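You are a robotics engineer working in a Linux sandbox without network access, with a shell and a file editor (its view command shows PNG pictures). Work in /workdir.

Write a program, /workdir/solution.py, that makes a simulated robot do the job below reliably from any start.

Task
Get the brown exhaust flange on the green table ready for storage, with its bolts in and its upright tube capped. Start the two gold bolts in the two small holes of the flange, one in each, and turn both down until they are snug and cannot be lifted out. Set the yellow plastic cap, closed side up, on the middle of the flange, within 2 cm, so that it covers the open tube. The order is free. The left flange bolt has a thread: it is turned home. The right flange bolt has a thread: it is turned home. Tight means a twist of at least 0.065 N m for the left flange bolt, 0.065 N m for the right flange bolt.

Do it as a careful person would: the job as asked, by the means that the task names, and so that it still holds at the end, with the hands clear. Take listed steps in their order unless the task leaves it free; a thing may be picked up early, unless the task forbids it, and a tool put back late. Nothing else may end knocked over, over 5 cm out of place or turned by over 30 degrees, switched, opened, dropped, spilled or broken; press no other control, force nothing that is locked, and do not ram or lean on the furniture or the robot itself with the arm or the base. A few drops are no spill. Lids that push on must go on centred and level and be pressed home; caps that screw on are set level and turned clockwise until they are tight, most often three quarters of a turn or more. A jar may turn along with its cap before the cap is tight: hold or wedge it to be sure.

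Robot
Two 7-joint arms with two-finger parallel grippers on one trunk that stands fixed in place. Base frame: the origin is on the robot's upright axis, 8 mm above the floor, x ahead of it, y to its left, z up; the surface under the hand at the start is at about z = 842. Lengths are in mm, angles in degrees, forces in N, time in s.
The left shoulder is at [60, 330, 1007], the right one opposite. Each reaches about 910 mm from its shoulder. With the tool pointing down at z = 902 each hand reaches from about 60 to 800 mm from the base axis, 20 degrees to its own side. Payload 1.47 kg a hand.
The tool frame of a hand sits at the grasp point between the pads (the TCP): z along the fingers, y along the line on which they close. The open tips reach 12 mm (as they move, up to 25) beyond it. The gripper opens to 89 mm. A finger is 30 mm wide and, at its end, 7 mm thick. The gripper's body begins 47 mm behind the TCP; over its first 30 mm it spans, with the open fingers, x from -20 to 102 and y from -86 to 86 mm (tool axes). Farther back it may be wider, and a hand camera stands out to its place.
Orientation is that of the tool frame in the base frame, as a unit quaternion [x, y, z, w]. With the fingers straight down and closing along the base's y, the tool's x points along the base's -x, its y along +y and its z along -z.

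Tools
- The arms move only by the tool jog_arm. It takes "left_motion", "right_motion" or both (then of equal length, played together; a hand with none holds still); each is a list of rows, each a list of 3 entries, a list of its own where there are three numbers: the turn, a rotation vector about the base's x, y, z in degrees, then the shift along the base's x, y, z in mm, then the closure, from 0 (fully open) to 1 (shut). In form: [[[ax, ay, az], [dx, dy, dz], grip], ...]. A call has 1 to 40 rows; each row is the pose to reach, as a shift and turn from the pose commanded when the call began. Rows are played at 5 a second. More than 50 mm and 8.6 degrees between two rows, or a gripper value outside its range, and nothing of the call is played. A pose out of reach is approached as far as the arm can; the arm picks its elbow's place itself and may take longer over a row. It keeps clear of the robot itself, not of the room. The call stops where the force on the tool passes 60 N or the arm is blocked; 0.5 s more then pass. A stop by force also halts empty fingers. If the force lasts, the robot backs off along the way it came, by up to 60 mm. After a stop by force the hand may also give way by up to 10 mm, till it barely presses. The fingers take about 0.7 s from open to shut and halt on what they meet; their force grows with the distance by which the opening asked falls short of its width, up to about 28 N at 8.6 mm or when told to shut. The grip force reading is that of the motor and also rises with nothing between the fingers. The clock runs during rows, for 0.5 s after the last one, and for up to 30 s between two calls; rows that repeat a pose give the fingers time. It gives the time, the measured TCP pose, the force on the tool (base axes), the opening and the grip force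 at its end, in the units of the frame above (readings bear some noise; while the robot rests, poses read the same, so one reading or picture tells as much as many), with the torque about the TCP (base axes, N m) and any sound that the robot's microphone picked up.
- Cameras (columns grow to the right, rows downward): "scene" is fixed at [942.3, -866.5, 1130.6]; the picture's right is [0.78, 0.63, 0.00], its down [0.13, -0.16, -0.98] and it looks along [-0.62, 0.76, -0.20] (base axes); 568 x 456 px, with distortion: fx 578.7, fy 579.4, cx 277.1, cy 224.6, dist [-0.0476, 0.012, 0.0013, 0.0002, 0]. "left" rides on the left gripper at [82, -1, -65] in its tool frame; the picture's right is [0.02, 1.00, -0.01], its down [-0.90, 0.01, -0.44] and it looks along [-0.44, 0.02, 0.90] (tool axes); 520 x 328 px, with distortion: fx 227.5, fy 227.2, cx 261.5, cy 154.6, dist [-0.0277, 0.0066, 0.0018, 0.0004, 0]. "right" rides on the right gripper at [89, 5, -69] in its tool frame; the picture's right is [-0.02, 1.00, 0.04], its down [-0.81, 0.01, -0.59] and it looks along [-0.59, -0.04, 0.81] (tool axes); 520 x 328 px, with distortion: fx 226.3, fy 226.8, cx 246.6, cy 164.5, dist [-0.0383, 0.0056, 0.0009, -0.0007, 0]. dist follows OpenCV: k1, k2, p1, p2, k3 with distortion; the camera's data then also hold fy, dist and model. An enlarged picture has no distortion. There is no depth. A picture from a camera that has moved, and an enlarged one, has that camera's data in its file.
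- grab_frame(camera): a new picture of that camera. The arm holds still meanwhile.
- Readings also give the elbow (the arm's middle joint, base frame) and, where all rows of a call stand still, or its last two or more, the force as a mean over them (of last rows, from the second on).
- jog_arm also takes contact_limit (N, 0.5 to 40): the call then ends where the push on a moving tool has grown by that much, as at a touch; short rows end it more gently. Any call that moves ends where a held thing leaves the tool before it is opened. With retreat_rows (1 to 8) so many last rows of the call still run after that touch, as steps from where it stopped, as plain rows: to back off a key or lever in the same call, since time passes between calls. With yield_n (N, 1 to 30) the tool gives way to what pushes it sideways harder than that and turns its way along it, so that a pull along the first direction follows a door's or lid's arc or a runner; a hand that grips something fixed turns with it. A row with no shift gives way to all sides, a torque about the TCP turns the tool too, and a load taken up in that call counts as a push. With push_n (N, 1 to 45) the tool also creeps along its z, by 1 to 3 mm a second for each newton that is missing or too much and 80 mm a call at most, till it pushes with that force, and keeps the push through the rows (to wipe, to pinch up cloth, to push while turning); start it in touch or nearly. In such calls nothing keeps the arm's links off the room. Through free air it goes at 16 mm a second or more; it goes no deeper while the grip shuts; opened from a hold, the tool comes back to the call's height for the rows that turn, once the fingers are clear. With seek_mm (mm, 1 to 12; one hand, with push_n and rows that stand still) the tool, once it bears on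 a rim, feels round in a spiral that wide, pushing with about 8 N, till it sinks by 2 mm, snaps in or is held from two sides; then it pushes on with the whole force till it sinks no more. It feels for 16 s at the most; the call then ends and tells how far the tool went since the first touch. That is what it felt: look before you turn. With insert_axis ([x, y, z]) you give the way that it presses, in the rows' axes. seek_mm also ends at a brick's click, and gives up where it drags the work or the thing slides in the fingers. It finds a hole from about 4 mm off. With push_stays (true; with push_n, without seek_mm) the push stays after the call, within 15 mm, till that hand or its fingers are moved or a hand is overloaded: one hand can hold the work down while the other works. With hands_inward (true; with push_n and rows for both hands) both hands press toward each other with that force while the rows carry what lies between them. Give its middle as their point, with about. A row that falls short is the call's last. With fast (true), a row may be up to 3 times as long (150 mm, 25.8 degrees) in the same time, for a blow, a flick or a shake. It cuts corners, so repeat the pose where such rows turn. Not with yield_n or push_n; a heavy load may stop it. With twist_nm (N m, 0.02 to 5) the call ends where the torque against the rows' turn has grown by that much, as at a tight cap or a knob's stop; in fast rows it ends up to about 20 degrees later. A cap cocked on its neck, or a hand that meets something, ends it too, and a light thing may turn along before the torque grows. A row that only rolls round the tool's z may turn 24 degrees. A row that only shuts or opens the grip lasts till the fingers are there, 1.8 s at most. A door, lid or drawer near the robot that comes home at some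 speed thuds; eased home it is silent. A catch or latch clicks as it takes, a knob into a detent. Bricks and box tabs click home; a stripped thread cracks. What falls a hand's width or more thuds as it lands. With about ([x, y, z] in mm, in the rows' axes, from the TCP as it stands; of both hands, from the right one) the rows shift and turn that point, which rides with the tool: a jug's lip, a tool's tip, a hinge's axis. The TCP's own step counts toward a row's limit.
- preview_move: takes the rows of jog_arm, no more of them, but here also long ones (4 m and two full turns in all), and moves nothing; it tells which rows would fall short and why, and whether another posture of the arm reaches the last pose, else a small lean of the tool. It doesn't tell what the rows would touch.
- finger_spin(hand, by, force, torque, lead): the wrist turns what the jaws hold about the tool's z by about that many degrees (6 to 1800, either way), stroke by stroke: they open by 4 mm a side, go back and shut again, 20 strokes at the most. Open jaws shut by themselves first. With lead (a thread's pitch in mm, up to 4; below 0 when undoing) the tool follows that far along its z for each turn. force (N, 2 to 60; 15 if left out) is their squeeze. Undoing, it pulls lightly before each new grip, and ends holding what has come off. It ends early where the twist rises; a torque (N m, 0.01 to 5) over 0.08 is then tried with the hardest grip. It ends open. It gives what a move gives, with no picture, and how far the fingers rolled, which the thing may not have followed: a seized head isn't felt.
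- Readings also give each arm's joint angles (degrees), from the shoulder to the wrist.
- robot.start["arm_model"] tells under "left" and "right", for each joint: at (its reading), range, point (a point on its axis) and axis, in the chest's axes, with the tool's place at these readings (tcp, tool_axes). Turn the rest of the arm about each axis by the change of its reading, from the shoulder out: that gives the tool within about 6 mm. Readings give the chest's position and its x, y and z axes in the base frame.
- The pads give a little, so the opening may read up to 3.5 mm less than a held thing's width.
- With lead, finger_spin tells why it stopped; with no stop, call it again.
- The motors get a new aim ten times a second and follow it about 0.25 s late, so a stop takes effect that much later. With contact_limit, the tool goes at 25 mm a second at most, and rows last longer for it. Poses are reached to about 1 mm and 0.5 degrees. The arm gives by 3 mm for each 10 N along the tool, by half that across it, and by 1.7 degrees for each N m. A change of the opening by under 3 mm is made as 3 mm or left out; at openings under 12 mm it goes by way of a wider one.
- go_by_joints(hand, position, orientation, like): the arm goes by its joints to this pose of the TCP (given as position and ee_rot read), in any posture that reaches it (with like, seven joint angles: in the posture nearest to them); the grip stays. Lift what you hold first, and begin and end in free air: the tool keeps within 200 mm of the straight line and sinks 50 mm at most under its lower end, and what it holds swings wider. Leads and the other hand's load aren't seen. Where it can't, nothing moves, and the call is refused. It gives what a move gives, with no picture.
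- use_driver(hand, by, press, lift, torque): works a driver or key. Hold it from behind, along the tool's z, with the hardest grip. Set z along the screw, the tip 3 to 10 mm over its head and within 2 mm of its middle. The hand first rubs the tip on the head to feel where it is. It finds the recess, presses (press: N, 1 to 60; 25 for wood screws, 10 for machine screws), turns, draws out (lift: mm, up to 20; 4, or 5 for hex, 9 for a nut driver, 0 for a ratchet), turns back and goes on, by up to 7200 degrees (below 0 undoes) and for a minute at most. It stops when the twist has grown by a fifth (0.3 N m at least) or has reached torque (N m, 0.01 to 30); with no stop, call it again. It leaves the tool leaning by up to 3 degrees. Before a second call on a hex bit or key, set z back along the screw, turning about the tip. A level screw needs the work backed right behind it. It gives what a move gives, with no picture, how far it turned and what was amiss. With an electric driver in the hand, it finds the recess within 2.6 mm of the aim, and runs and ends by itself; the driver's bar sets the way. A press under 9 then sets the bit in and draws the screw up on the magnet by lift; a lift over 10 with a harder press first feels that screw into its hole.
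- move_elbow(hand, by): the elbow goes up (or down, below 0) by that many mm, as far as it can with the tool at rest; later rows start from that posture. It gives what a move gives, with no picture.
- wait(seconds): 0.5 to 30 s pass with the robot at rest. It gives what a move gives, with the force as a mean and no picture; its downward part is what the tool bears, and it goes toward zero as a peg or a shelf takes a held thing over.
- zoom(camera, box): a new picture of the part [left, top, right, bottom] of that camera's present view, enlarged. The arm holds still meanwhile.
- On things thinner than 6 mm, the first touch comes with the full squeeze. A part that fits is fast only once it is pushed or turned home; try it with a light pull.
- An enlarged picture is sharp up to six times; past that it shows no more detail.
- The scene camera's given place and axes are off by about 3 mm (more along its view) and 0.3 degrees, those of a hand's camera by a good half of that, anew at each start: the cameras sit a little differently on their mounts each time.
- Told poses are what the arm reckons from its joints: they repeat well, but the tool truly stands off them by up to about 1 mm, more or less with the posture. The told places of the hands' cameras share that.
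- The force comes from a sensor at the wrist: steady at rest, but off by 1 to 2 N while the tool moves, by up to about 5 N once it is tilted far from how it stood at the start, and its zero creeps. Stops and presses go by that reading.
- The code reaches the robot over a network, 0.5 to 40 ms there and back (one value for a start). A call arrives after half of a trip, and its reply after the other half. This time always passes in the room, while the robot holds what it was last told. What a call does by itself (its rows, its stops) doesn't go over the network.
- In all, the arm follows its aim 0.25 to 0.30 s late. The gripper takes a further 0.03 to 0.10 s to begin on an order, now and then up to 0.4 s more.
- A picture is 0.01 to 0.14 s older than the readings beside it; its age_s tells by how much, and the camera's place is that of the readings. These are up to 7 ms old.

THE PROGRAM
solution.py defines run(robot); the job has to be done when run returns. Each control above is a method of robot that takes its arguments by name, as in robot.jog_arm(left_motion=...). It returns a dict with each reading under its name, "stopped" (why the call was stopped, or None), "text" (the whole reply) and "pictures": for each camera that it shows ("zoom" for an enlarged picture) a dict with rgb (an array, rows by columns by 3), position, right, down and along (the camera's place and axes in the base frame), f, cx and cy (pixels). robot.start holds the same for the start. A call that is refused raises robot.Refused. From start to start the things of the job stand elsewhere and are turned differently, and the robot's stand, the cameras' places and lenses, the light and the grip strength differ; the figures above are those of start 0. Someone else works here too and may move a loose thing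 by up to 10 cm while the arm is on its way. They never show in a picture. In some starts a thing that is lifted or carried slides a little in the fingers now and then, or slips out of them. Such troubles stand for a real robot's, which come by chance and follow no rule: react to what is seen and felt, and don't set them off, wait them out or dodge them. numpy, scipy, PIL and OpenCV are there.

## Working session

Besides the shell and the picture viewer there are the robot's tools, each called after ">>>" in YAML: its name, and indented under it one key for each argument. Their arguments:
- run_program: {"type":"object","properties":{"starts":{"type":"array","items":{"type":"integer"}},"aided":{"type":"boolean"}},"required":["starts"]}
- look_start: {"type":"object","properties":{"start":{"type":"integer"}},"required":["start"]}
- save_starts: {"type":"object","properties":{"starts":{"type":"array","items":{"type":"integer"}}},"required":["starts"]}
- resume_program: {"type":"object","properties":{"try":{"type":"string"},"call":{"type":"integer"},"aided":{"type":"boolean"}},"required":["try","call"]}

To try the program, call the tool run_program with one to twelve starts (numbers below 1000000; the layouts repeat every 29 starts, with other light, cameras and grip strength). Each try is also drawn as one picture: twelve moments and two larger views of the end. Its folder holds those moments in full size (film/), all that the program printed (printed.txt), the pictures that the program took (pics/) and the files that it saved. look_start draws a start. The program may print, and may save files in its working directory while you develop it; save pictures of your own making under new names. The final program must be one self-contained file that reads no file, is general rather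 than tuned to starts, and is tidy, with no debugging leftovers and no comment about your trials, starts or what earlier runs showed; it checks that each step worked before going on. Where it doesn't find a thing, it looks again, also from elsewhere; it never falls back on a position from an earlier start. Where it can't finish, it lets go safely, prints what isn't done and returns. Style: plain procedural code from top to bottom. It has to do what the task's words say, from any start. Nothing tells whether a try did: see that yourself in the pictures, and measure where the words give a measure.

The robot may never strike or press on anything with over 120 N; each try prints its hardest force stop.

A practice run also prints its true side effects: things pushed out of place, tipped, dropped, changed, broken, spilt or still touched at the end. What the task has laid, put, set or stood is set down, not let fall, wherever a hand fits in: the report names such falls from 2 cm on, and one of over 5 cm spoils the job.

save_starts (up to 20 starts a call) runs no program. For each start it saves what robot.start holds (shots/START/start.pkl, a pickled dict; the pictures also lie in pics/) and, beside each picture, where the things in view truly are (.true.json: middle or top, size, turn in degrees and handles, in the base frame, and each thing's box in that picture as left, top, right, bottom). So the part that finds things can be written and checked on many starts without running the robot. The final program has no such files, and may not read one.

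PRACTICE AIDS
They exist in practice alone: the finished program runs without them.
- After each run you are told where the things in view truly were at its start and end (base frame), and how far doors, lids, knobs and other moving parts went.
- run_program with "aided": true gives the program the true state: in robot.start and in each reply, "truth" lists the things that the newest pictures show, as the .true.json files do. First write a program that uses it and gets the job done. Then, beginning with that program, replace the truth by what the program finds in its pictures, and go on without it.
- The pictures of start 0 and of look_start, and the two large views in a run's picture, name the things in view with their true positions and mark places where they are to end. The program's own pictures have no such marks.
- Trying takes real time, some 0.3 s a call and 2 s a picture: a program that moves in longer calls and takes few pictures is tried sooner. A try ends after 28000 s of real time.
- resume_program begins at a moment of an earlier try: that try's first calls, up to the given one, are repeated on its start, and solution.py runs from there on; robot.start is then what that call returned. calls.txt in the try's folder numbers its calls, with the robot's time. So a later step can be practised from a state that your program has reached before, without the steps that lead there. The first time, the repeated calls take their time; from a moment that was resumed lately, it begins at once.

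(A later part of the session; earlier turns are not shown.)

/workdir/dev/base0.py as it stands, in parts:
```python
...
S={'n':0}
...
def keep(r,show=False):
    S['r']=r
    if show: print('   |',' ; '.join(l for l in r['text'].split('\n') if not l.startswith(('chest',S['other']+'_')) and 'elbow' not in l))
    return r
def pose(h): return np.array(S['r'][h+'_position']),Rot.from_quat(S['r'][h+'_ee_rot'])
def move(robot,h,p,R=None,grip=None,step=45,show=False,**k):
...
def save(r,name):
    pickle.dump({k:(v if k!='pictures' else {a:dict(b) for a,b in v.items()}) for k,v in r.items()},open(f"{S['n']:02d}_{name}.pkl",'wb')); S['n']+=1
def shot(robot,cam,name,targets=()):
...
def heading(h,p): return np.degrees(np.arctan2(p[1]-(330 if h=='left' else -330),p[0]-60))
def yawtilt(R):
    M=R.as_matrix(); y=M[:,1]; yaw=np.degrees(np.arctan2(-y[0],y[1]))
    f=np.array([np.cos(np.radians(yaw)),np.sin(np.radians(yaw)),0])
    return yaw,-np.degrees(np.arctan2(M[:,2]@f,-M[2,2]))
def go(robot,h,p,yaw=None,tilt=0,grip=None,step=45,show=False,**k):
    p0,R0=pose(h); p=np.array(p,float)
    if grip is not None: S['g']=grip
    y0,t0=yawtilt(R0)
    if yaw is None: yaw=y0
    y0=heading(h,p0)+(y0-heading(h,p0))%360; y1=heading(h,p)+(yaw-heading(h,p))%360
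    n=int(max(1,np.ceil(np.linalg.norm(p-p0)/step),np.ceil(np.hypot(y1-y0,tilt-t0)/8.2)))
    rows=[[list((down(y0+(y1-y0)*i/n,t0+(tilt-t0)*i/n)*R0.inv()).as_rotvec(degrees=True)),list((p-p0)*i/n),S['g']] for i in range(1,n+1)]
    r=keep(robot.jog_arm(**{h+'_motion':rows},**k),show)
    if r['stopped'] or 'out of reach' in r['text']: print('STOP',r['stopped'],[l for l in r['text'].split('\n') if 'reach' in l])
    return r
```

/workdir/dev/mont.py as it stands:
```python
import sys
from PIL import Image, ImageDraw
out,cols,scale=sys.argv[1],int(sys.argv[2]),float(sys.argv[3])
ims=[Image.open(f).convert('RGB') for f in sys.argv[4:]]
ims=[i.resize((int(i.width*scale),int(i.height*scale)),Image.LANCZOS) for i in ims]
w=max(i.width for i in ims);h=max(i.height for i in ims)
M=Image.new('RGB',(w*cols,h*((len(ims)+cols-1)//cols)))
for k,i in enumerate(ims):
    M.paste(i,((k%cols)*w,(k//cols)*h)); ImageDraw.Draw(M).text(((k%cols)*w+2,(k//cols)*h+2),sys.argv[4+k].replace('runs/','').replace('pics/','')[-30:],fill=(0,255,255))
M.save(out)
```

View /workdir/dev/v.png

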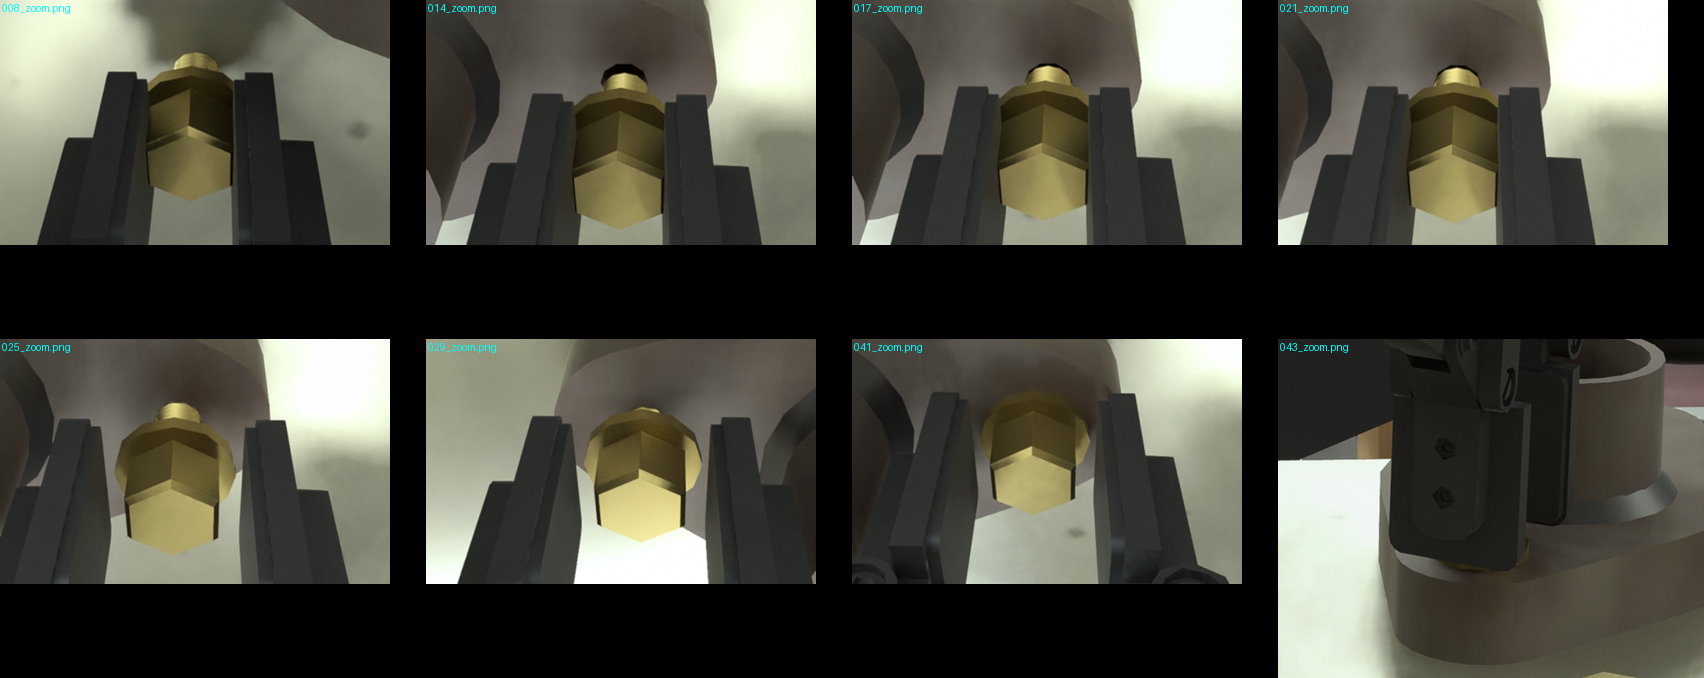

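```bash
cd /workdir; head -16 runs/005_start0/calls.txt | tr '\n' ';'; cat >> dev/base0.py <<'E'
def tr(r,n):
    for t in r.get('truth',[]):
        if any(k in t['name'] for k in n): print('      T',t['name'],t['centre'],t['yaw'],t['tilt'],t.get('foot_top_z'))
def brief(tag,r,h='right'):
    keep(r)
    extra=[l for l in r['text'].split('\n') if not l.startswith(('chest','left_','right_','time')) and 'joints allow' not in l]
    print(tag,r['time'],r[h+'_position'],'yt',np.round(yawtilt(pose(h)[1]),1),'F',r[h+'_force'],'M',r[h+'_moment'],'w',r[h+'_width'],'q7',r[h+'_joint angles'][6],[e[:110] for e in extra])
    return r
E
cat dev/base0.py > solution.py; cat >> solution.py <<'E'
def run(robot):
    S['other']='left'; S['g']=1; keep(robot.start); h='right'
    F=np.array([533.26,-206.69,869]); y=np.radians(-63.73); u=np.array([np.cos(y),np.sin(y),0]); H=F+57*u; H[2]=862
    for off in (3,2,1.2,0):
        go(robot,h,[H[0]+off,H[1],912],340)
        go(robot,h,[H[0]+off,H[1],910],340)
        brief(f'off{off}',go(robot,h,[H[0]+off,H[1],900],340,step=.7,contact_limit=3))
        brief(' push',robot.jog_arm(right_motion=[[[0,0,0],[0,0,0],1]]*3,push_n=5))
        brief(' turn',robot.jog_arm(right_motion=[[[0,0,-20*i],[0,0,0],1] for i in range(1,16)],push_n=5,twist_nm=0.08))
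        tr(shot(robot,h,'t',[('B',H+[0,0,10],25)]),['left fl','exh'])
        for i in range(3): r=brief(' pull',robot.jog_arm(right_motion=[[[0,0,0],[0,0,1.2],1]]*3))
        if r['right_force'][2]<-1.5: break
    brief(' back',robot.jog_arm(right_motion=[[[0,0,0],[0,0,-2],1]]*2))
    for k in range(14):
        brief(' regrip',robot.jog_arm(right_motion=[[[0,0,0],[0,0,0],.71]]+[[[0,0,300*i/13],[0,0,0],.71] for i in range(1,14)]+[[[0,0,300],[0,0,0],.71],[[0,0,300],[0,0,0],1]]))
        r=brief(' turn',robot.jog_arm(right_motion=[[[0,0,-20*i],[0,0,-1.25*i/15],1] for i in range(1,16)],twist_nm=0.06))
        if k%3==0 or r['stopped']: tr(shot(robot,h,'t'),['left fl','exh'])
        if r['stopped']: break
E
```

```text
1 2.8 s jog_arm;2 9.5 s jog_arm;3 11.1 s jog_arm;4 12.2 s jog_arm;5 13.4 s jog_arm;6 13.4 s grab_frame;7 13.4 s zoom;8 14.5 s jog_arm;9 16.3 s jog_arm;10 17.6 s jog_arm;11 17.6 s grab_frame;12 17.7 s zoom;13 18.9 s jog_arm;14 18.9 s grab_frame;15 19.0 s zoom;16 36.1 s jog_arm;
```

>>> resume_program:
  try: "005_start0"
  call: 10
  aided: true

```text
start 0: the program ran to its end; ended at 148 s after 48 calls; force stops 0; side effects: flange bolt is still touched; picture: runs/006_start0/film.png
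truly, at the start (base frame, mm): exhaust flange middle [533.0, -207.0, 869.0], turned -64.0 degrees; reservoir cap middle [638.0, -404.0, 850.0], turned 90.0 degrees; fourth spark plug middle [471.0, -485.0, 979.0], turned 23.0 degrees; third spark plug middle [387.0, -521.0, 979.0], turned 23.0 degrees; second spark plug middle [303.0, -558.0, 979.0], turned 23.0 degrees; cylinder head middle [329.0, -503.0, 904.0], turned 23.0 degrees; left flange bolt middle [468.0, -251.0, 857.0], turned -48.0 degrees; right flange bolt middle [634.0, -329.0, 857.0], turned -48.0 degrees; bolt dish middle [600.0, -609.0, 851.0], turned 46.0 degrees; bucket tappet middle [437.0, -716.0, 857.0], turned 93.0 degrees; m-ten bolt middle [685.0, -527.0, 860.0], turned 25.0 degrees; m-ten bolt middle [722.0, -507.0, 860.0], turned 67.0 degrees; bucket tappet middle [444.0, -765.0, 857.0], turned 96.0 degrees; m-ten bolt middle [724.0, -565.0, 860.0], turned 58.0 degrees
truly, at the end (base frame, mm): exhaust flange middle [534.0, -206.0, 869.0], turned -63.0 degrees; reservoir cap middle [638.0, -404.0, 850.0], turned 90.0 degrees; left flange bolt middle [561.0, -257.0, 863.0], turned 51.0 degrees; right flange bolt middle [634.0, -329.0, 857.0], turned -48.0 degrees; feeler gauge middle [764.0, -174.0, 847.0], turned 100.0 degrees; fourth spark plug middle [471.0, -485.0, 979.0], turned 23.0 degrees; connecting rod middle [823.0, -282.0, 853.0], turned 20.0 degrees; m-ten bolt middle [722.0, -507.0, 860.0], turned 67.0 degrees; m-ten bolt middle [685.0, -527.0, 860.0], turned 25.0 degrees; third spark plug middle [387.0, -521.0, 979.0], turned 23.0 degrees; cylinder head middle [329.0, -503.0, 904.0], turned 23.0 degrees; m-ten bolt middle [774.0, -530.0, 860.0], turned 15.0 degrees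; m-ten bolt middle [724.0, -565.0, 860.0], turned 58.0 degrees; bearing shell middle [763.0, 32.0, 851.0], turned -65.0 degrees; spanner middle [887.0, -374.0, 845.0], turned 36.0 degrees; bolt dish middle [600.0, -609.0, 851.0], turned 46.0 degrees
06, 0.01] w 16.8 q7 147.7 []
 regrip 84.1 [560.1, -257.5, 901.2] yt [-19.6   0.1] F [-0.5, -0.5, 0.1] M [0.03, -0.06, 0.01] w 16.8 q7 -148.8 []
 turn 88.5 [560.5, -258.0, 899.9] yt [40.2  0.2] F [-0.5, 0.0, -0.1] M [0.02, -0.04, 0.01] w 16.8 q7 146.9 []
      T exhaust flange [534.0, -207.0, 869.0] -63.0 0 [842.0, 897.0]
      T left flange bolt [560.0, -258.0, 872.0] -20.0 0 [856.0, 887.0]
 regrip 93.0 [560.7, -257.7, 899.7] yt [-19.9   0.2] F [-0.9, 0.0, 0.0] M [0.01, -0.08, 0.02] w 16.8 q7 -148.6 []
 turn 96.5 [560.6, -257.8, 898.5] yt [40.2  0.3] F [-0.3, 0.0, 0.0] M [0.03, -0.05, 0.01] w 16.8 q7 147.1 []
 regrip 101.0 [560.6, -257.4, 899.0] yt [-20.1   0.2] F [0.1, -0.1, 0.2] M [0.01, -0.05, 0.01] w 16.8 q7 -147.3 []
 turn 105.8 [560.0, -257.9, 897.7] yt [40.1  0.1] F [-0.6, 0.0, 0.0] M [0.02, -0.03, 0.0] w 16.8 q7 147.6 []
 regrip 110.2 [560.9, -257.8, 897.5] yt [-19.7   0.2] F [0.8, -0.6, 0.1] M [0.02, -0.02, 0.01] w 16.8 q7 -148.5 []
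 turn 114.2 [560.9, -257.9, 896.3] yt [40.2  0.1] F [0.1, 0.1, 0.0] M [0.02, -0.03, 0.0] w 16.8 q7 146.9 []
      T exhaust flange [534.0, -207.0, 869.0] -63.0 0 [842.0, 897.0]
      T left flange bolt [560.0, -258.0, 868.0] 160.0 0 [852.0, 883.0]
 regrip 118.7 [560.9, -257.7, 896.5] yt [-20.    0.1] F [0.1, -0.8, 0.1] M [0.02, -0.03, 0.01] w 16.8 q7 -148.5 []
 turn 122.2 [560.8, -257.7, 895.2] yt [39.9  0.1] F [-0.5, -0.1, 0.1] M [0.03, -0.04, 0.02] w 16.8 q7 146.9 []
 regrip 126.9 [560.3, -257.4, 895.2] yt [-19.7   0.1] F [-0.3, -0.3, 0.2] M [0.0, -0.02, 0.02] w 16.8 q7 -147.7 []
 turn 130.4 [560.2, -258.1, 893.9] yt [40.1  0.3] F [-1.0, -0.6, 0.1] M [0.02, -0.05, 0.01] w 16.8 q7 147.3 []
 regrip 134.9 [560.4, -257.8, 893.9] yt [-19.8   0.2] F [-0.3, 0.2, 0.2] M [-0.05, 0.01, 0.0] w 16.8 q7 -148.1 []
 turn 139.2 [560.4, -257.7, 892.6] yt [40.2  0.1] F [-0.5, 0.3, 0.0] M [-0.01, 0.01, -0.01] w 16.8 q7 147.0 []
      T exhaust flange [534.0, -207.0, 869.0] -63.0 0 [842.0, 897.0]
      T left flange bolt [560.0, -258.0, 864.0] -20.0 0 [849.0, 880.0]
 regrip 143.9 [559.9, -257.5, 892.4] yt [-20.    0.1] F [-1.5, -0.1, 0.0] M [-0.03, -0.01, 0.01] w 16.8 q7 -148.1 []
 turn 147.6 [560.6, -257.6, 891.2] yt [51.2  0.1] F [0.1, -0.1, -0.1] M [0.0, -0.03, -0.08] w 16.8 q7 135.9 ['stopped in row 15 (right hand): the torque grew by the amount asked; the commanded pose is now the measured on']
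      T exhaust flange [534.0, -206.0, 869.0] -63.0 0 [842.0, 897.0]
      T left flange bolt [561.0, -257.0, 863.0] 51.0 0 [847.0, 878.0]
```

```bash
cd /workdir; cat runs/006*/printed.txt | grep -v STOP | cut -c1-230
```

```text
off3 24.8 [561.9, -257.2, 906.7] yt [-20.  -0.] F [-0.2, 0.1, 0.4] M [-0.03, -0.04, 0.0] w 16.8 q7 -145.8 ['stopped in row 10 (right hand): the force on the tool changed by as much as was asked; the commanded pose now ']
 push 25.9 [562.8, -257.2, 906.8] yt [-20.   -0.2] F [-1.5, 0.0, 5.2] M [-0.05, 0.02, -0.01] w 16.8 q7 -145.6 []
 turn 29.9 [563.0, -257.1, 906.8] yt [39.8 -0.2] F [0.7, 0.3, 4.4] M [-0.03, -0.11, 0.01] w 16.8 q7 148.9 []
      T exhaust flange [533.0, -207.0, 869.0] -64.0 0 [842.0, 897.0]
      T left flange bolt [563.0, -257.0, 877.0] 100.0 0 [862.0, 893.0]
 pull 31.1 [562.8, -257.3, 906.8] yt [39.9 -0.1] F [-0.2, 0.5, 3.1] M [0.0, -0.05, 0.0] w 16.8 q7 148.8 []
 pull 32.2 [562.4, -257.7, 906.6] yt [39.8 -0.1] F [0.3, 0.4, 2.5] M [0.01, -0.06, 0.0] w 16.8 q7 148.8 []
 pull 33.4 [562.3, -257.8, 906.6] yt [39.8  0. ] F [-0.4, -0.1, 0.6] M [-0.01, -0.02, -0.01] w 16.8 q7 148.8 []
off2 43.7 [560.4, -257.5, 907.0] yt [-20.    0.1] F [-0.4, 0.1, -0.4] M [-0.05, -0.02, 0.01] w 16.8 q7 -147.4 ['stopped in row 6 (right hand): the force on the tool changed by as much as was asked; the commanded pose now l']
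 push 44.9 [560.9, -257.3, 907.0] yt [-20.    0.1] F [-2.7, -0.2, 6.6] M [-0.07, 0.08, 0.01] w 16.8 q7 -147.3 []
 turn 48.8 [560.8, -257.2, 906.0] yt [40.2 -0.1] F [-0.1, 0.8, 4.8] M [-0.01, 0.05, 0.01] w 16.8 q7 147.8 []
      T exhaust flange [534.0, -207.0, 869.0] -62.0 0 [842.0, 897.0]
      T left flange bolt [561.0, -257.0, 877.0] 100.0 0 [861.0, 892.0]
 pull 50.0 [560.5, -257.5, 906.0] yt [40.2 -0.1] F [1.0, 1.2, 2.4] M [0.01, -0.07, -0.01] w 16.8 q7 147.7 []
 pull 51.1 [560.3, -257.6, 906.0] yt [40.2  0. ] F [-0.2, 0.2, 0.9] M [0.0, -0.05, -0.01] w 16.8 q7 147.7 []
 pull 52.3 [560.3, -257.6, 906.0] yt [40.2  0. ] F [0.6, 0.1, -2.1] M [0.02, -0.06, -0.01] w 16.8 q7 147.7 []
 back 53.2 [560.3, -257.6, 906.0] yt [40.2  0. ] F [-1.2, -0.2, 2.3] M [0.0, -0.01, -0.01] w 16.8 q7 147.7 []
 regrip 57.7 [560.0, -257.7, 904.7] yt [-19.9   0. ] F [-0.3, 0.3, 0.1] M [-0.02, -0.06, 0.01] w 16.8 q7 -148.5 []
 turn 61.6 [560.5, -257.8, 903.5] yt [40.3  0.1] F [-0.4, 0.1, 0.0] M [0.01, -0.05, 0.0] w 16.8 q7 147.1 []
      T exhaust flange [534.0, -207.0, 869.0] -63.0 0 [842.0, 897.0]
      T left flange bolt [560.0, -258.0, 875.0] 160.0 0 [860.0, 891.0]
 regrip 66.1 [560.9, -257.9, 903.7] yt [-19.7   0. ] F [-0.4, 0.3, 0.1] M [-0.01, -0.08, 0.01] w 16.8 q7 -148.8 []
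 turn 70.8 [560.4, -257.9, 902.6] yt [40.2 -0. ] F [-0.1, 0.3, -0.1] M [-0.02, -0.06, 0.01] w 16.8 q7 147.0 []
 regrip 75.3 [560.6, -257.6, 902.3] yt [-19.8  -0. ] F [-0.4, -0.3, 0.1] M [-0.02, -0.08, 0.0] w 16.8 q7 -147.8 []
 turn 79.6 [560.5, -257.5, 900.9] yt [39.9 -0. ] F [-0.4, -0.1, 0.2] M [0.01, -0.06, 0.01] w 16.8 q7 147.7 []
 regrip 84.1 [560.1, -257.5, 901.2] yt [-19.6   0.1] F [-0.5, -0.5, 0.1] M [0.03, -0.06, 0.01] w 16.8 q7 -148.8 []
 turn 88.5 [560.5, -258.0, 899.9] yt [40.2  0.2] F [-0.5, 0.0, -0.1] M [0.02, -0.04, 0.01] w 16.8 q7 146.9 []
      T exhaust flange [534.0, -207.0, 869.0] -63.0 0 [842.0, 897.0]
      T left flange bolt [560.0, -258.0, 872.0] -20.0 0 [856.0, 887.0]
 regrip 93.0 [560.7, -257.7, 899.7] yt [-19.9   0.2] F [-0.9, 0.0, 0.0] M [0.01, -0.08, 0.02] w 16.8 q7 -148.6 []
 turn 96.5 [560.6, -257.8, 898.5] yt [40.2  0.3] F [-0.3, 0.0, 0.0] M [0.03, -0.05, 0.01] w 16.8 q7 147.1 []
 regrip 101.0 [560.6, -257.4, 899.0] yt [-20.1   0.2] F [0.1, -0.1, 0.2] M [0.01, -0.05, 0.01] w 16.8 q7 -147.3 []
 turn 105.8 [560.0, -257.9, 897.7] yt [40.1  0.1] F [-0.6, 0.0, 0.0] M [0.02, -0.03, 0.0] w 16.8 q7 147.6 []
 regrip 110.2 [560.9, -257.8, 897.5] yt [-19.7   0.2] F [0.8, -0.6, 0.1] M [0.02, -0.02, 0.01] w 16.8 q7 -148.5 []
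 turn 114.2 [560.9, -257.9, 896.3] yt [40.2  0.1] F [0.1, 0.1, 0.0] M [0.02, -0.03, 0.0] w 16.8 q7 146.9 []
      T exhaust flange [534.0, -207.0, 869.0] -63.0 0 [842.0, 897.0]
      T left flange bolt [560.0, -258.0, 868.0] 160.0 0 [852.0, 883.0]
 regrip 118.7 [560.9, -257.7, 896.5] yt [-20.    0.1] F [0.1, -0.8, 0.1] M [0.02, -0.03, 0.01] w 16.8 q7 -148.5 []
 turn 122.2 [560.8, -257.7, 895.2] yt [39.9  0.1] F [-0.5, -0.1, 0.1] M [0.03, -0.04, 0.02] w 16.8 q7 146.9 []
 regrip 126.9 [560.3, -257.4, 895.2] yt [-19.7   0.1] F [-0.3, -0.3, 0.2] M [0.0, -0.02, 0.02] w 16.8 q7 -147.7 []
 turn 130.4 [560.2, -258.1, 893.9] yt [40.1  0.3] F [-1.0, -0.6, 0.1] M [0.02, -0.05, 0.01] w 16.8 q7 147.3 []
 regrip 134.9 [560.4, -257.8, 893.9] yt [-19.8   0.2] F [-0.3, 0.2, 0.2] M [-0.05, 0.01, 0.0] w 16.8 q7 -148.1 []
 turn 139.2 [560.4, -257.7, 892.6] yt [40.2  0.1] F [-0.5, 0.3, 0.0] M [-0.01, 0.01, -0.01] w 16.8 q7 147.0 []
      T exhaust flange [534.0, -207.0, 869.0] -63.0 0 [842.0, 897.0]
      T left flange bolt [560.0, -258.0, 864.0] -20.0 0 [849.0, 880.0]
 regrip 143.9 [559.9, -257.5, 892.4] yt [-20.    0.1] F [-1.5, -0.1, 0.0] M [-0.03, -0.01, 0.01] w 16.8 q7 -148.1 []
 turn 147.6 [560.6, -257.6, 891.2] yt [51.2  0.1] F [0.1, -0.1, -0.1] M [0.0, -0.03, -0.08] w 16.8 q7 135.9 ['stopped in row 15 (right hand): the torque grew by the amount asked; the commanded pose is now the measured on']
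      T exhaust flange [534.0, -206.0, 869.0] -63.0 0 [842.0, 897.0]
      T left flange bolt [561.0, -257.0, 863.0] 51.0 0 [847.0, 878.0]
```

```bash
cd /workdir && tail -1 runs/006_start0/calls.txt; sed -i "s/e\[:110\]/e[:60]/; s/if r\['stopped'\] or 'out of reach' in r\['text'\]: print('STOP'/if 'out of reach' in r['text']: print('STOP'/" dev/base0.py; cat dev/base0.py > solution.py; cat >> solution.py <<'E'
def run(robot):
    S['other']='left'; S['g']=1; h='right'
    brief('w',robot.wait(seconds=.5))
    for i in range(4):
        brief(' t',robot.jog_arm(right_motion=[[[0,0,-1],[0,0,0],1]]+[[[0,0,-2],[0,0,0],1]]*2))
    tr(shot(robot,h,'t'),['left fl','exh'])
    brief(' p',robot.jog_arm(right_motion=[[[0,0,0],[0,0,0],1]]*3,push_n=20))
    brief(' t',robot.jog_arm(right_motion=[[[0,0,-i],[0,0,0],1] for i in range(1,11)],push_n=20,twist_nm=.3))
    tr(shot(robot,h,'t'),['left fl','exh'])
    brief(' o',robot.jog_arm(right_motion=[[[0,0,0],[0,0,6],1]]*2+[[[0,0,0],[0,0,6],.7]])); S['g']=.7
    p,R=pose(h); go(robot,h,p+[0,0,70])
    go(robot,h,[638,-404,960],160,grip=.2)
    shot(robot,h,'c',[('C',[638,-404,850],45)])
    go(robot,h,[638,-404,867],160,step=15)
    brief(' cap',robot.jog_arm(right_motion=[[[0,0,0],[0,0,0],1]])); S['g']=1
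    go(robot,h,[638,-404,940],160,step=20)
    go(robot,h,[534,-206,940],205,step=20)
    r=shot(robot,h,'c',[('C',[534,-206,905],50)]); F=[t for t in r['truth'] if 'exh' in t['name']][0]['centre']
    go(robot,h,[F[0],F[1],930],205,step=10)
    brief(' set',go(robot,h,[F[0],F[1],905],205,step=1,contact_limit=3))
    brief(' o',robot.jog_arm(right_motion=[[[0,0,0],[0,0,0],.2]])); S['g']=.2
    go(robot,h,[F[0],F[1],980],205)
    tr(shot(robot,'scene','c',[('C',[534,-206,885],60)]),['cap','exh'])
    go(robot,h,[634,-329,960],192,grip=.6)
    go(robot,h,[634,-329,888],192,step=15)
    brief(' b',robot.jog_arm(right_motion=[[[0,0,0],[0,0,0],1]])); S['g']=1
    go(robot,h,[634,-329,910],192,step=15)
    go(robot,h,[634,-349,890],192,30,step=15)
    brief(' o',robot.jog_arm(right_motion=[[[0,0,0],[0,0,0],.2]])); S['g']=0
    go(robot,h,[634,-349,950],192)
    for y in (192,100,280):
        keep(robot.wait(seconds=2))
        r=robot.grab_frame(camera=h); tr(r,['right fl']);B=[t for t in r['truth'] if 'right fl' in t['name']][0]['centre']
        go(robot,h,[B[0],B[1],940],y)
        shot(robot,h,'l',[('B',B,25)])
    shot(robot,'scene','l',[('B',B,25)])
E
```

```text
58 147.6 s grab_frame
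```

>>> resume_program:
  try: "006_start0"
  call: 59
  aided: true

```text
refused: call: 1 to 58 in that try
```

>>> resume_program:
  try: "006_start0"
  call: 58
  aided: true

```text
start 0: the program ran to its end; ended at 206 s after 50 calls; force stops 0; side effects: none; picture: runs/007_start0/film.png
truly, at the start (base frame, mm): exhaust flange middle [533.0, -207.0, 869.0], turned -64.0 degrees; reservoir cap middle [638.0, -404.0, 850.0], turned 90.0 degrees; fourth spark plug middle [471.0, -485.0, 979.0], turned 23.0 degrees; third spark plug middle [387.0, -521.0, 979.0], turned 23.0 degrees; second spark plug middle [303.0, -558.0, 979.0], turned 23.0 degrees; cylinder head middle [329.0, -503.0, 904.0], turned 23.0 degrees; left flange bolt middle [468.0, -251.0, 857.0], turned -48.0 degrees; right flange bolt middle [634.0, -329.0, 857.0], turned -48.0 degrees; bolt dish middle [600.0, -609.0, 851.0], turned 46.0 degrees; bucket tappet middle [437.0, -716.0, 857.0], turned 93.0 degrees; m-ten bolt middle [685.0, -527.0, 860.0], turned 25.0 degrees; m-ten bolt middle [722.0, -507.0, 860.0], turned 67.0 degrees; bucket tappet middle [444.0, -765.0, 857.0], turned 96.0 degrees; m-ten bolt middle [724.0, -565.0, 860.0], turned 58.0 degrees
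truly, at the end (base frame, mm): exhaust flange middle [543.0, -204.0, 869.0], turned -70.0 degrees; reservoir cap middle [558.0, -410.0, 850.0], turned 90.0 degrees; right flange bolt middle [627.0, -341.0, 854.0], turned -109.0 degrees; left flange bolt middle [563.0, -257.0, 863.0], turned 34.0 degrees; m-ten bolt middle [722.0, -507.0, 860.0], turned 67.0 degrees; m-ten bolt middle [685.0, -527.0, 860.0], turned 25.0 degrees; fourth spark plug middle [471.0, -485.0, 979.0], turned 23.0 degrees; connecting rod middle [823.0, -282.0, 853.0], turned 20.0 degrees; feeler gauge middle [764.0, -174.0, 847.0], turned 100.0 degrees; m-ten bolt middle [774.0, -530.0, 860.0], turned 15.0 degrees; m-ten bolt middle [724.0, -565.0, 860.0], turned 58.0 degrees; spanner middle [887.0, -374.0, 845.0], turned 36.0 degrees; bolt dish middle [600.0, -609.0, 851.0], turned 46.0 degrees; third spark plug middle [387.0, -521.0, 979.0], turned 23.0 degrees; cylinder head middle [329.0, -503.0, 904.0], turned 23.0 degrees; second spark plug middle [303.0, -558.0, 979.0], turned 23.0 degrees
w 148.6 [560.5, -257.5, 891.2] yt [51.2  0.1] F [0.7, 0.4, -0.1] M [-0.01, -0.04, -0.08] w 16.8 q7 135.9 []
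 t 149.7 [560.5, -257.5, 891.2] yt [49.5  0.1] F [-0.1, 0.1, 0.0] M [-0.02, -0.03, 0.09] w 16.8 q7 137.4 []
 t 150.9 [560.4, -257.5, 891.2] yt [47.5  0.2] F [-0.2, 0.2, 0.0] M [-0.03, -0.03, 0.11] w 16.8 q7 139.5 []
 t 152.0 [560.4, -257.4, 891.2] yt [45.7  0.1] F [-0.2, 0.1, 0.0] M [0.0, -0.02, 0.1] w 16.8 q7 141.3 []
 t 153.2 [560.4, -257.4, 891.2] yt [43.5  0.1] F [-0.1, 0.1, -0.3] M [-0.01, -0.01, 0.12] w 16.8 q7 143.4 []
      T exhaust flange [534.0, -206.0, 869.0] -63.0 0 [842.0, 897.0]
      T left flange bolt [561.0, -257.0, 863.0] 44.0 0 [847.0, 878.0]
 p 154.3 [563.1, -257.0, 891.1] yt [43.5 -0.4] F [-5.3, -0.3, 17.9] M [0.0, 0.16, 0.11] w 16.8 q7 143.2 []
 t 156.9 [564.8, -257.2, 890.6] yt [33.7 -0.8] F [-2.5, -0.4, 19.7] M [-0.07, 0.1, 0.2] w 17.1 q7 152.7 []
      T exhaust flange [544.0, -203.0, 869.0] -69.0 0 [842.0, 897.0]
      T left flange bolt [565.0, -256.0, 863.0] 35.0 0 [847.0, 878.0]
 o 158.3 [563.9, -257.4, 888.6] yt [33.5 -0.5] F [2.3, 0.0, 7.0] M [-0.06, -0.12, 0.02] w 27.7 q7 153.0 []
 cap 166.3 [637.5, -404.2, 866.6] yt [1.598e+02 1.000e-01] F [-0.1, 0.1, 0.0] M [-0.01, -0.01, -0.01] w 0.0 q7 11.9 []
 set 177.1 [543.1, -204.1, 905.2] yt [-154.9   -0.3] F [0.0, 0.0, 0.1] M [0.0, 0.01, 0.0] w 0.0 q7 -8.7 []
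 o 180.0 [542.8, -203.6, 905.5] yt [-154.9   -0.5] F [0.8, 0.4, -1.1] M [-0.07, 0.1, 0.0] w 74.8 q7 -8.7 []
      T exhaust flange [543.0, -204.0, 869.0] -70.0 0 [842.0, 897.0]
      T reservoir cap [558.0, -410.0, 850.0] 90.0 0 [842.0, 858.0]
 b 184.8 [633.9, -329.2, 887.6] yt [-168.3   -0. ] F [0.2, 0.1, 0.1] M [-0.01, 0.04, 0.0] w 17.1 q7 -10.5 []
 o 188.5 [634.1, -349.2, 889.9] yt [-168.1   30. ] F [0.3, 0.2, 0.3] M [-0.03, 0.06, -0.01] w 70.8 q7 -34.6 []
      T right flange bolt [627.0, -341.0, 854.0] -109.0 99 [837.0, 871.0]
      T right flange bolt [627.0, -341.0, 854.0] -109.0 99 [837.0, 871.0]
      T right flange bolt [627.0, -341.0, 854.0] -109.0 99 [837.0, 871.0]
```

```bash
cd /workdir/runs/007_start0/pics; ls *.png | tr '\n' ' '; python3 /workdir/dev/mont.py /workdir/dev/v.png 3 0.8 $(ls *right.png | sed -n '4p') $(ls *zoom.png | sed -n '3,7p')
```

```text
078_right.png 085_right.png 088_right.png 093_right.png 094_zoom.png 099_right.png 100_zoom.png 107_scene.png 108_zoom.png 118_right.png 120_right.png 121_zoom.png 123_right.png 125_right.png 126_zoom.png 128_right.png 131_right.png 132_zoom.png 133_scene.png 134_zoom.png 
```

View /workdir/dev/v.png

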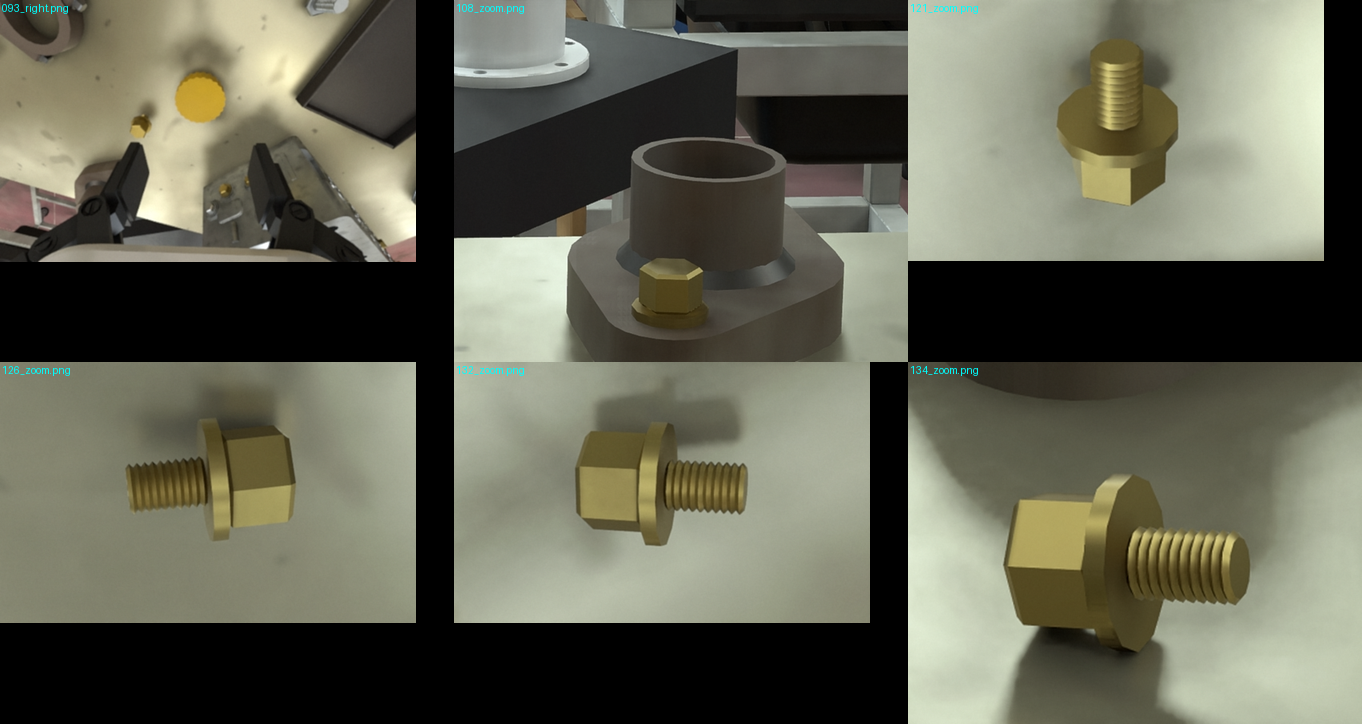

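```bash
cd /workdir && cat dev/base0.py > solution.py; cat >> solution.py <<'E'
def run(robot):
    S['g']=0; keep(robot.start); save(robot.start,'start')
    T={t['name']:t for t in robot.start['truth']}
    F=np.array(T['exhaust flange']['centre']); C=np.array(T['reservoir cap']['centre']); z0=T['exhaust flange']['foot_top_z'][0]
    W=(F+C)/2; h='left' if W[1]>0 else 'right'; o=S['other']='left' if h=='right' else 'right'
    sh={'left':np.array([60,330.]),'right':np.array([60,-330.])}
    p,R=pose(o)
    if np.linalg.norm((p-W)[:2])<560:
        sg=1 if o=='left' else -1
        if heading(o,p)*sg<0:
            move(robot,o,[360,330*sg,max(p[2],1130)],Rot.from_euler('z',-heading(o,p),degrees=True)*R)
    d=W[:2]-sh[h]; d*=min(1,580/np.linalg.norm(d)); W=np.r_[sh[h]+d,z0+240]
    p,R=pose(h)
    if p[2]<W[2]: move(robot,h,[p[0],p[1],W[2]])
    rels=[30,90,150,210,270,330]
    if (-heading(h,p))%360>180: rels=rels[::-1]
    log=[]
    for rel in rels:
        go(robot,h,W,heading(h,W)+rel); r=shot(robot,h,'sv'); T.update({t['name']:t for t in r['truth']})
        log.append((S['r'][h+'_joint angles'],S['r'][h+'_elbow'],S['r'][h+'_position'],S['r'][h+'_ee_rot']))
    d=F[:2]-sh[h]; d*=min(1,625/np.linalg.norm(d)); P=np.r_[sh[h]+d,z0+195]
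    for rel in (rels[5],(rels[3]+rels[4])/2,(rels[1]+rels[2])/2,rels[0]):
        go(robot,h,P,heading(h,P)+rel); r=shot(robot,h,'fl',[('F',F,85)]); T.update({t['name']:t for t in r['truth']})
    Hd=T['cylinder head']; y=np.radians(Hd['yaw']); A=np.array([[np.cos(y),np.sin(y)],[-np.sin(y),np.cos(y)]])
    for n in ('left flange bolt','right flange bolt','reservoir cap'):
        B=np.array(T[n]['centre']); q=A@(B[:2]-Hd['centre'][:2]); d=A.T@(np.clip(q,[-200,-85],[200,85])-q); yaw=np.degrees(np.arctan2(d[1],d[0]))
        yaw=heading(h,B)+np.clip((yaw-heading(h,B))%360,30,330)
        d=B[:2]-sh[h]; L=np.linalg.norm(d); hi=np.r_[sh[h]+d*min(1,625/L),z0+205]; lo=np.r_[sh[h]+d*min(1,680/L),z0+75]
        rad=50 if 'cap' in n else 32
        go(robot,h,hi,yaw,grip=.2 if 'cap' in n else .5); r=shot(robot,h,n[:2]+'hi',[('B',B,rad)])
        if L<700:
            go(robot,h,lo,yaw); r=shot(robot,h,n[:2]+'lo',[('B',B,rad)]); T.update({t['name']:t for t in r['truth']})
            log.append((S['r'][h+'_joint angles'],S['r'][h+'_elbow'],S['r'][h+'_position'],S['r'][h+'_ee_rot']))
            go(robot,h,hi,yaw)
        if np.linalg.norm(T[n]['centre']-B)>3: print('moved',n,B,T[n]['centre'])
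    pickle.dump((h,T,log),open('truth.pkl','wb'))
E
```

```text
(no output)
```

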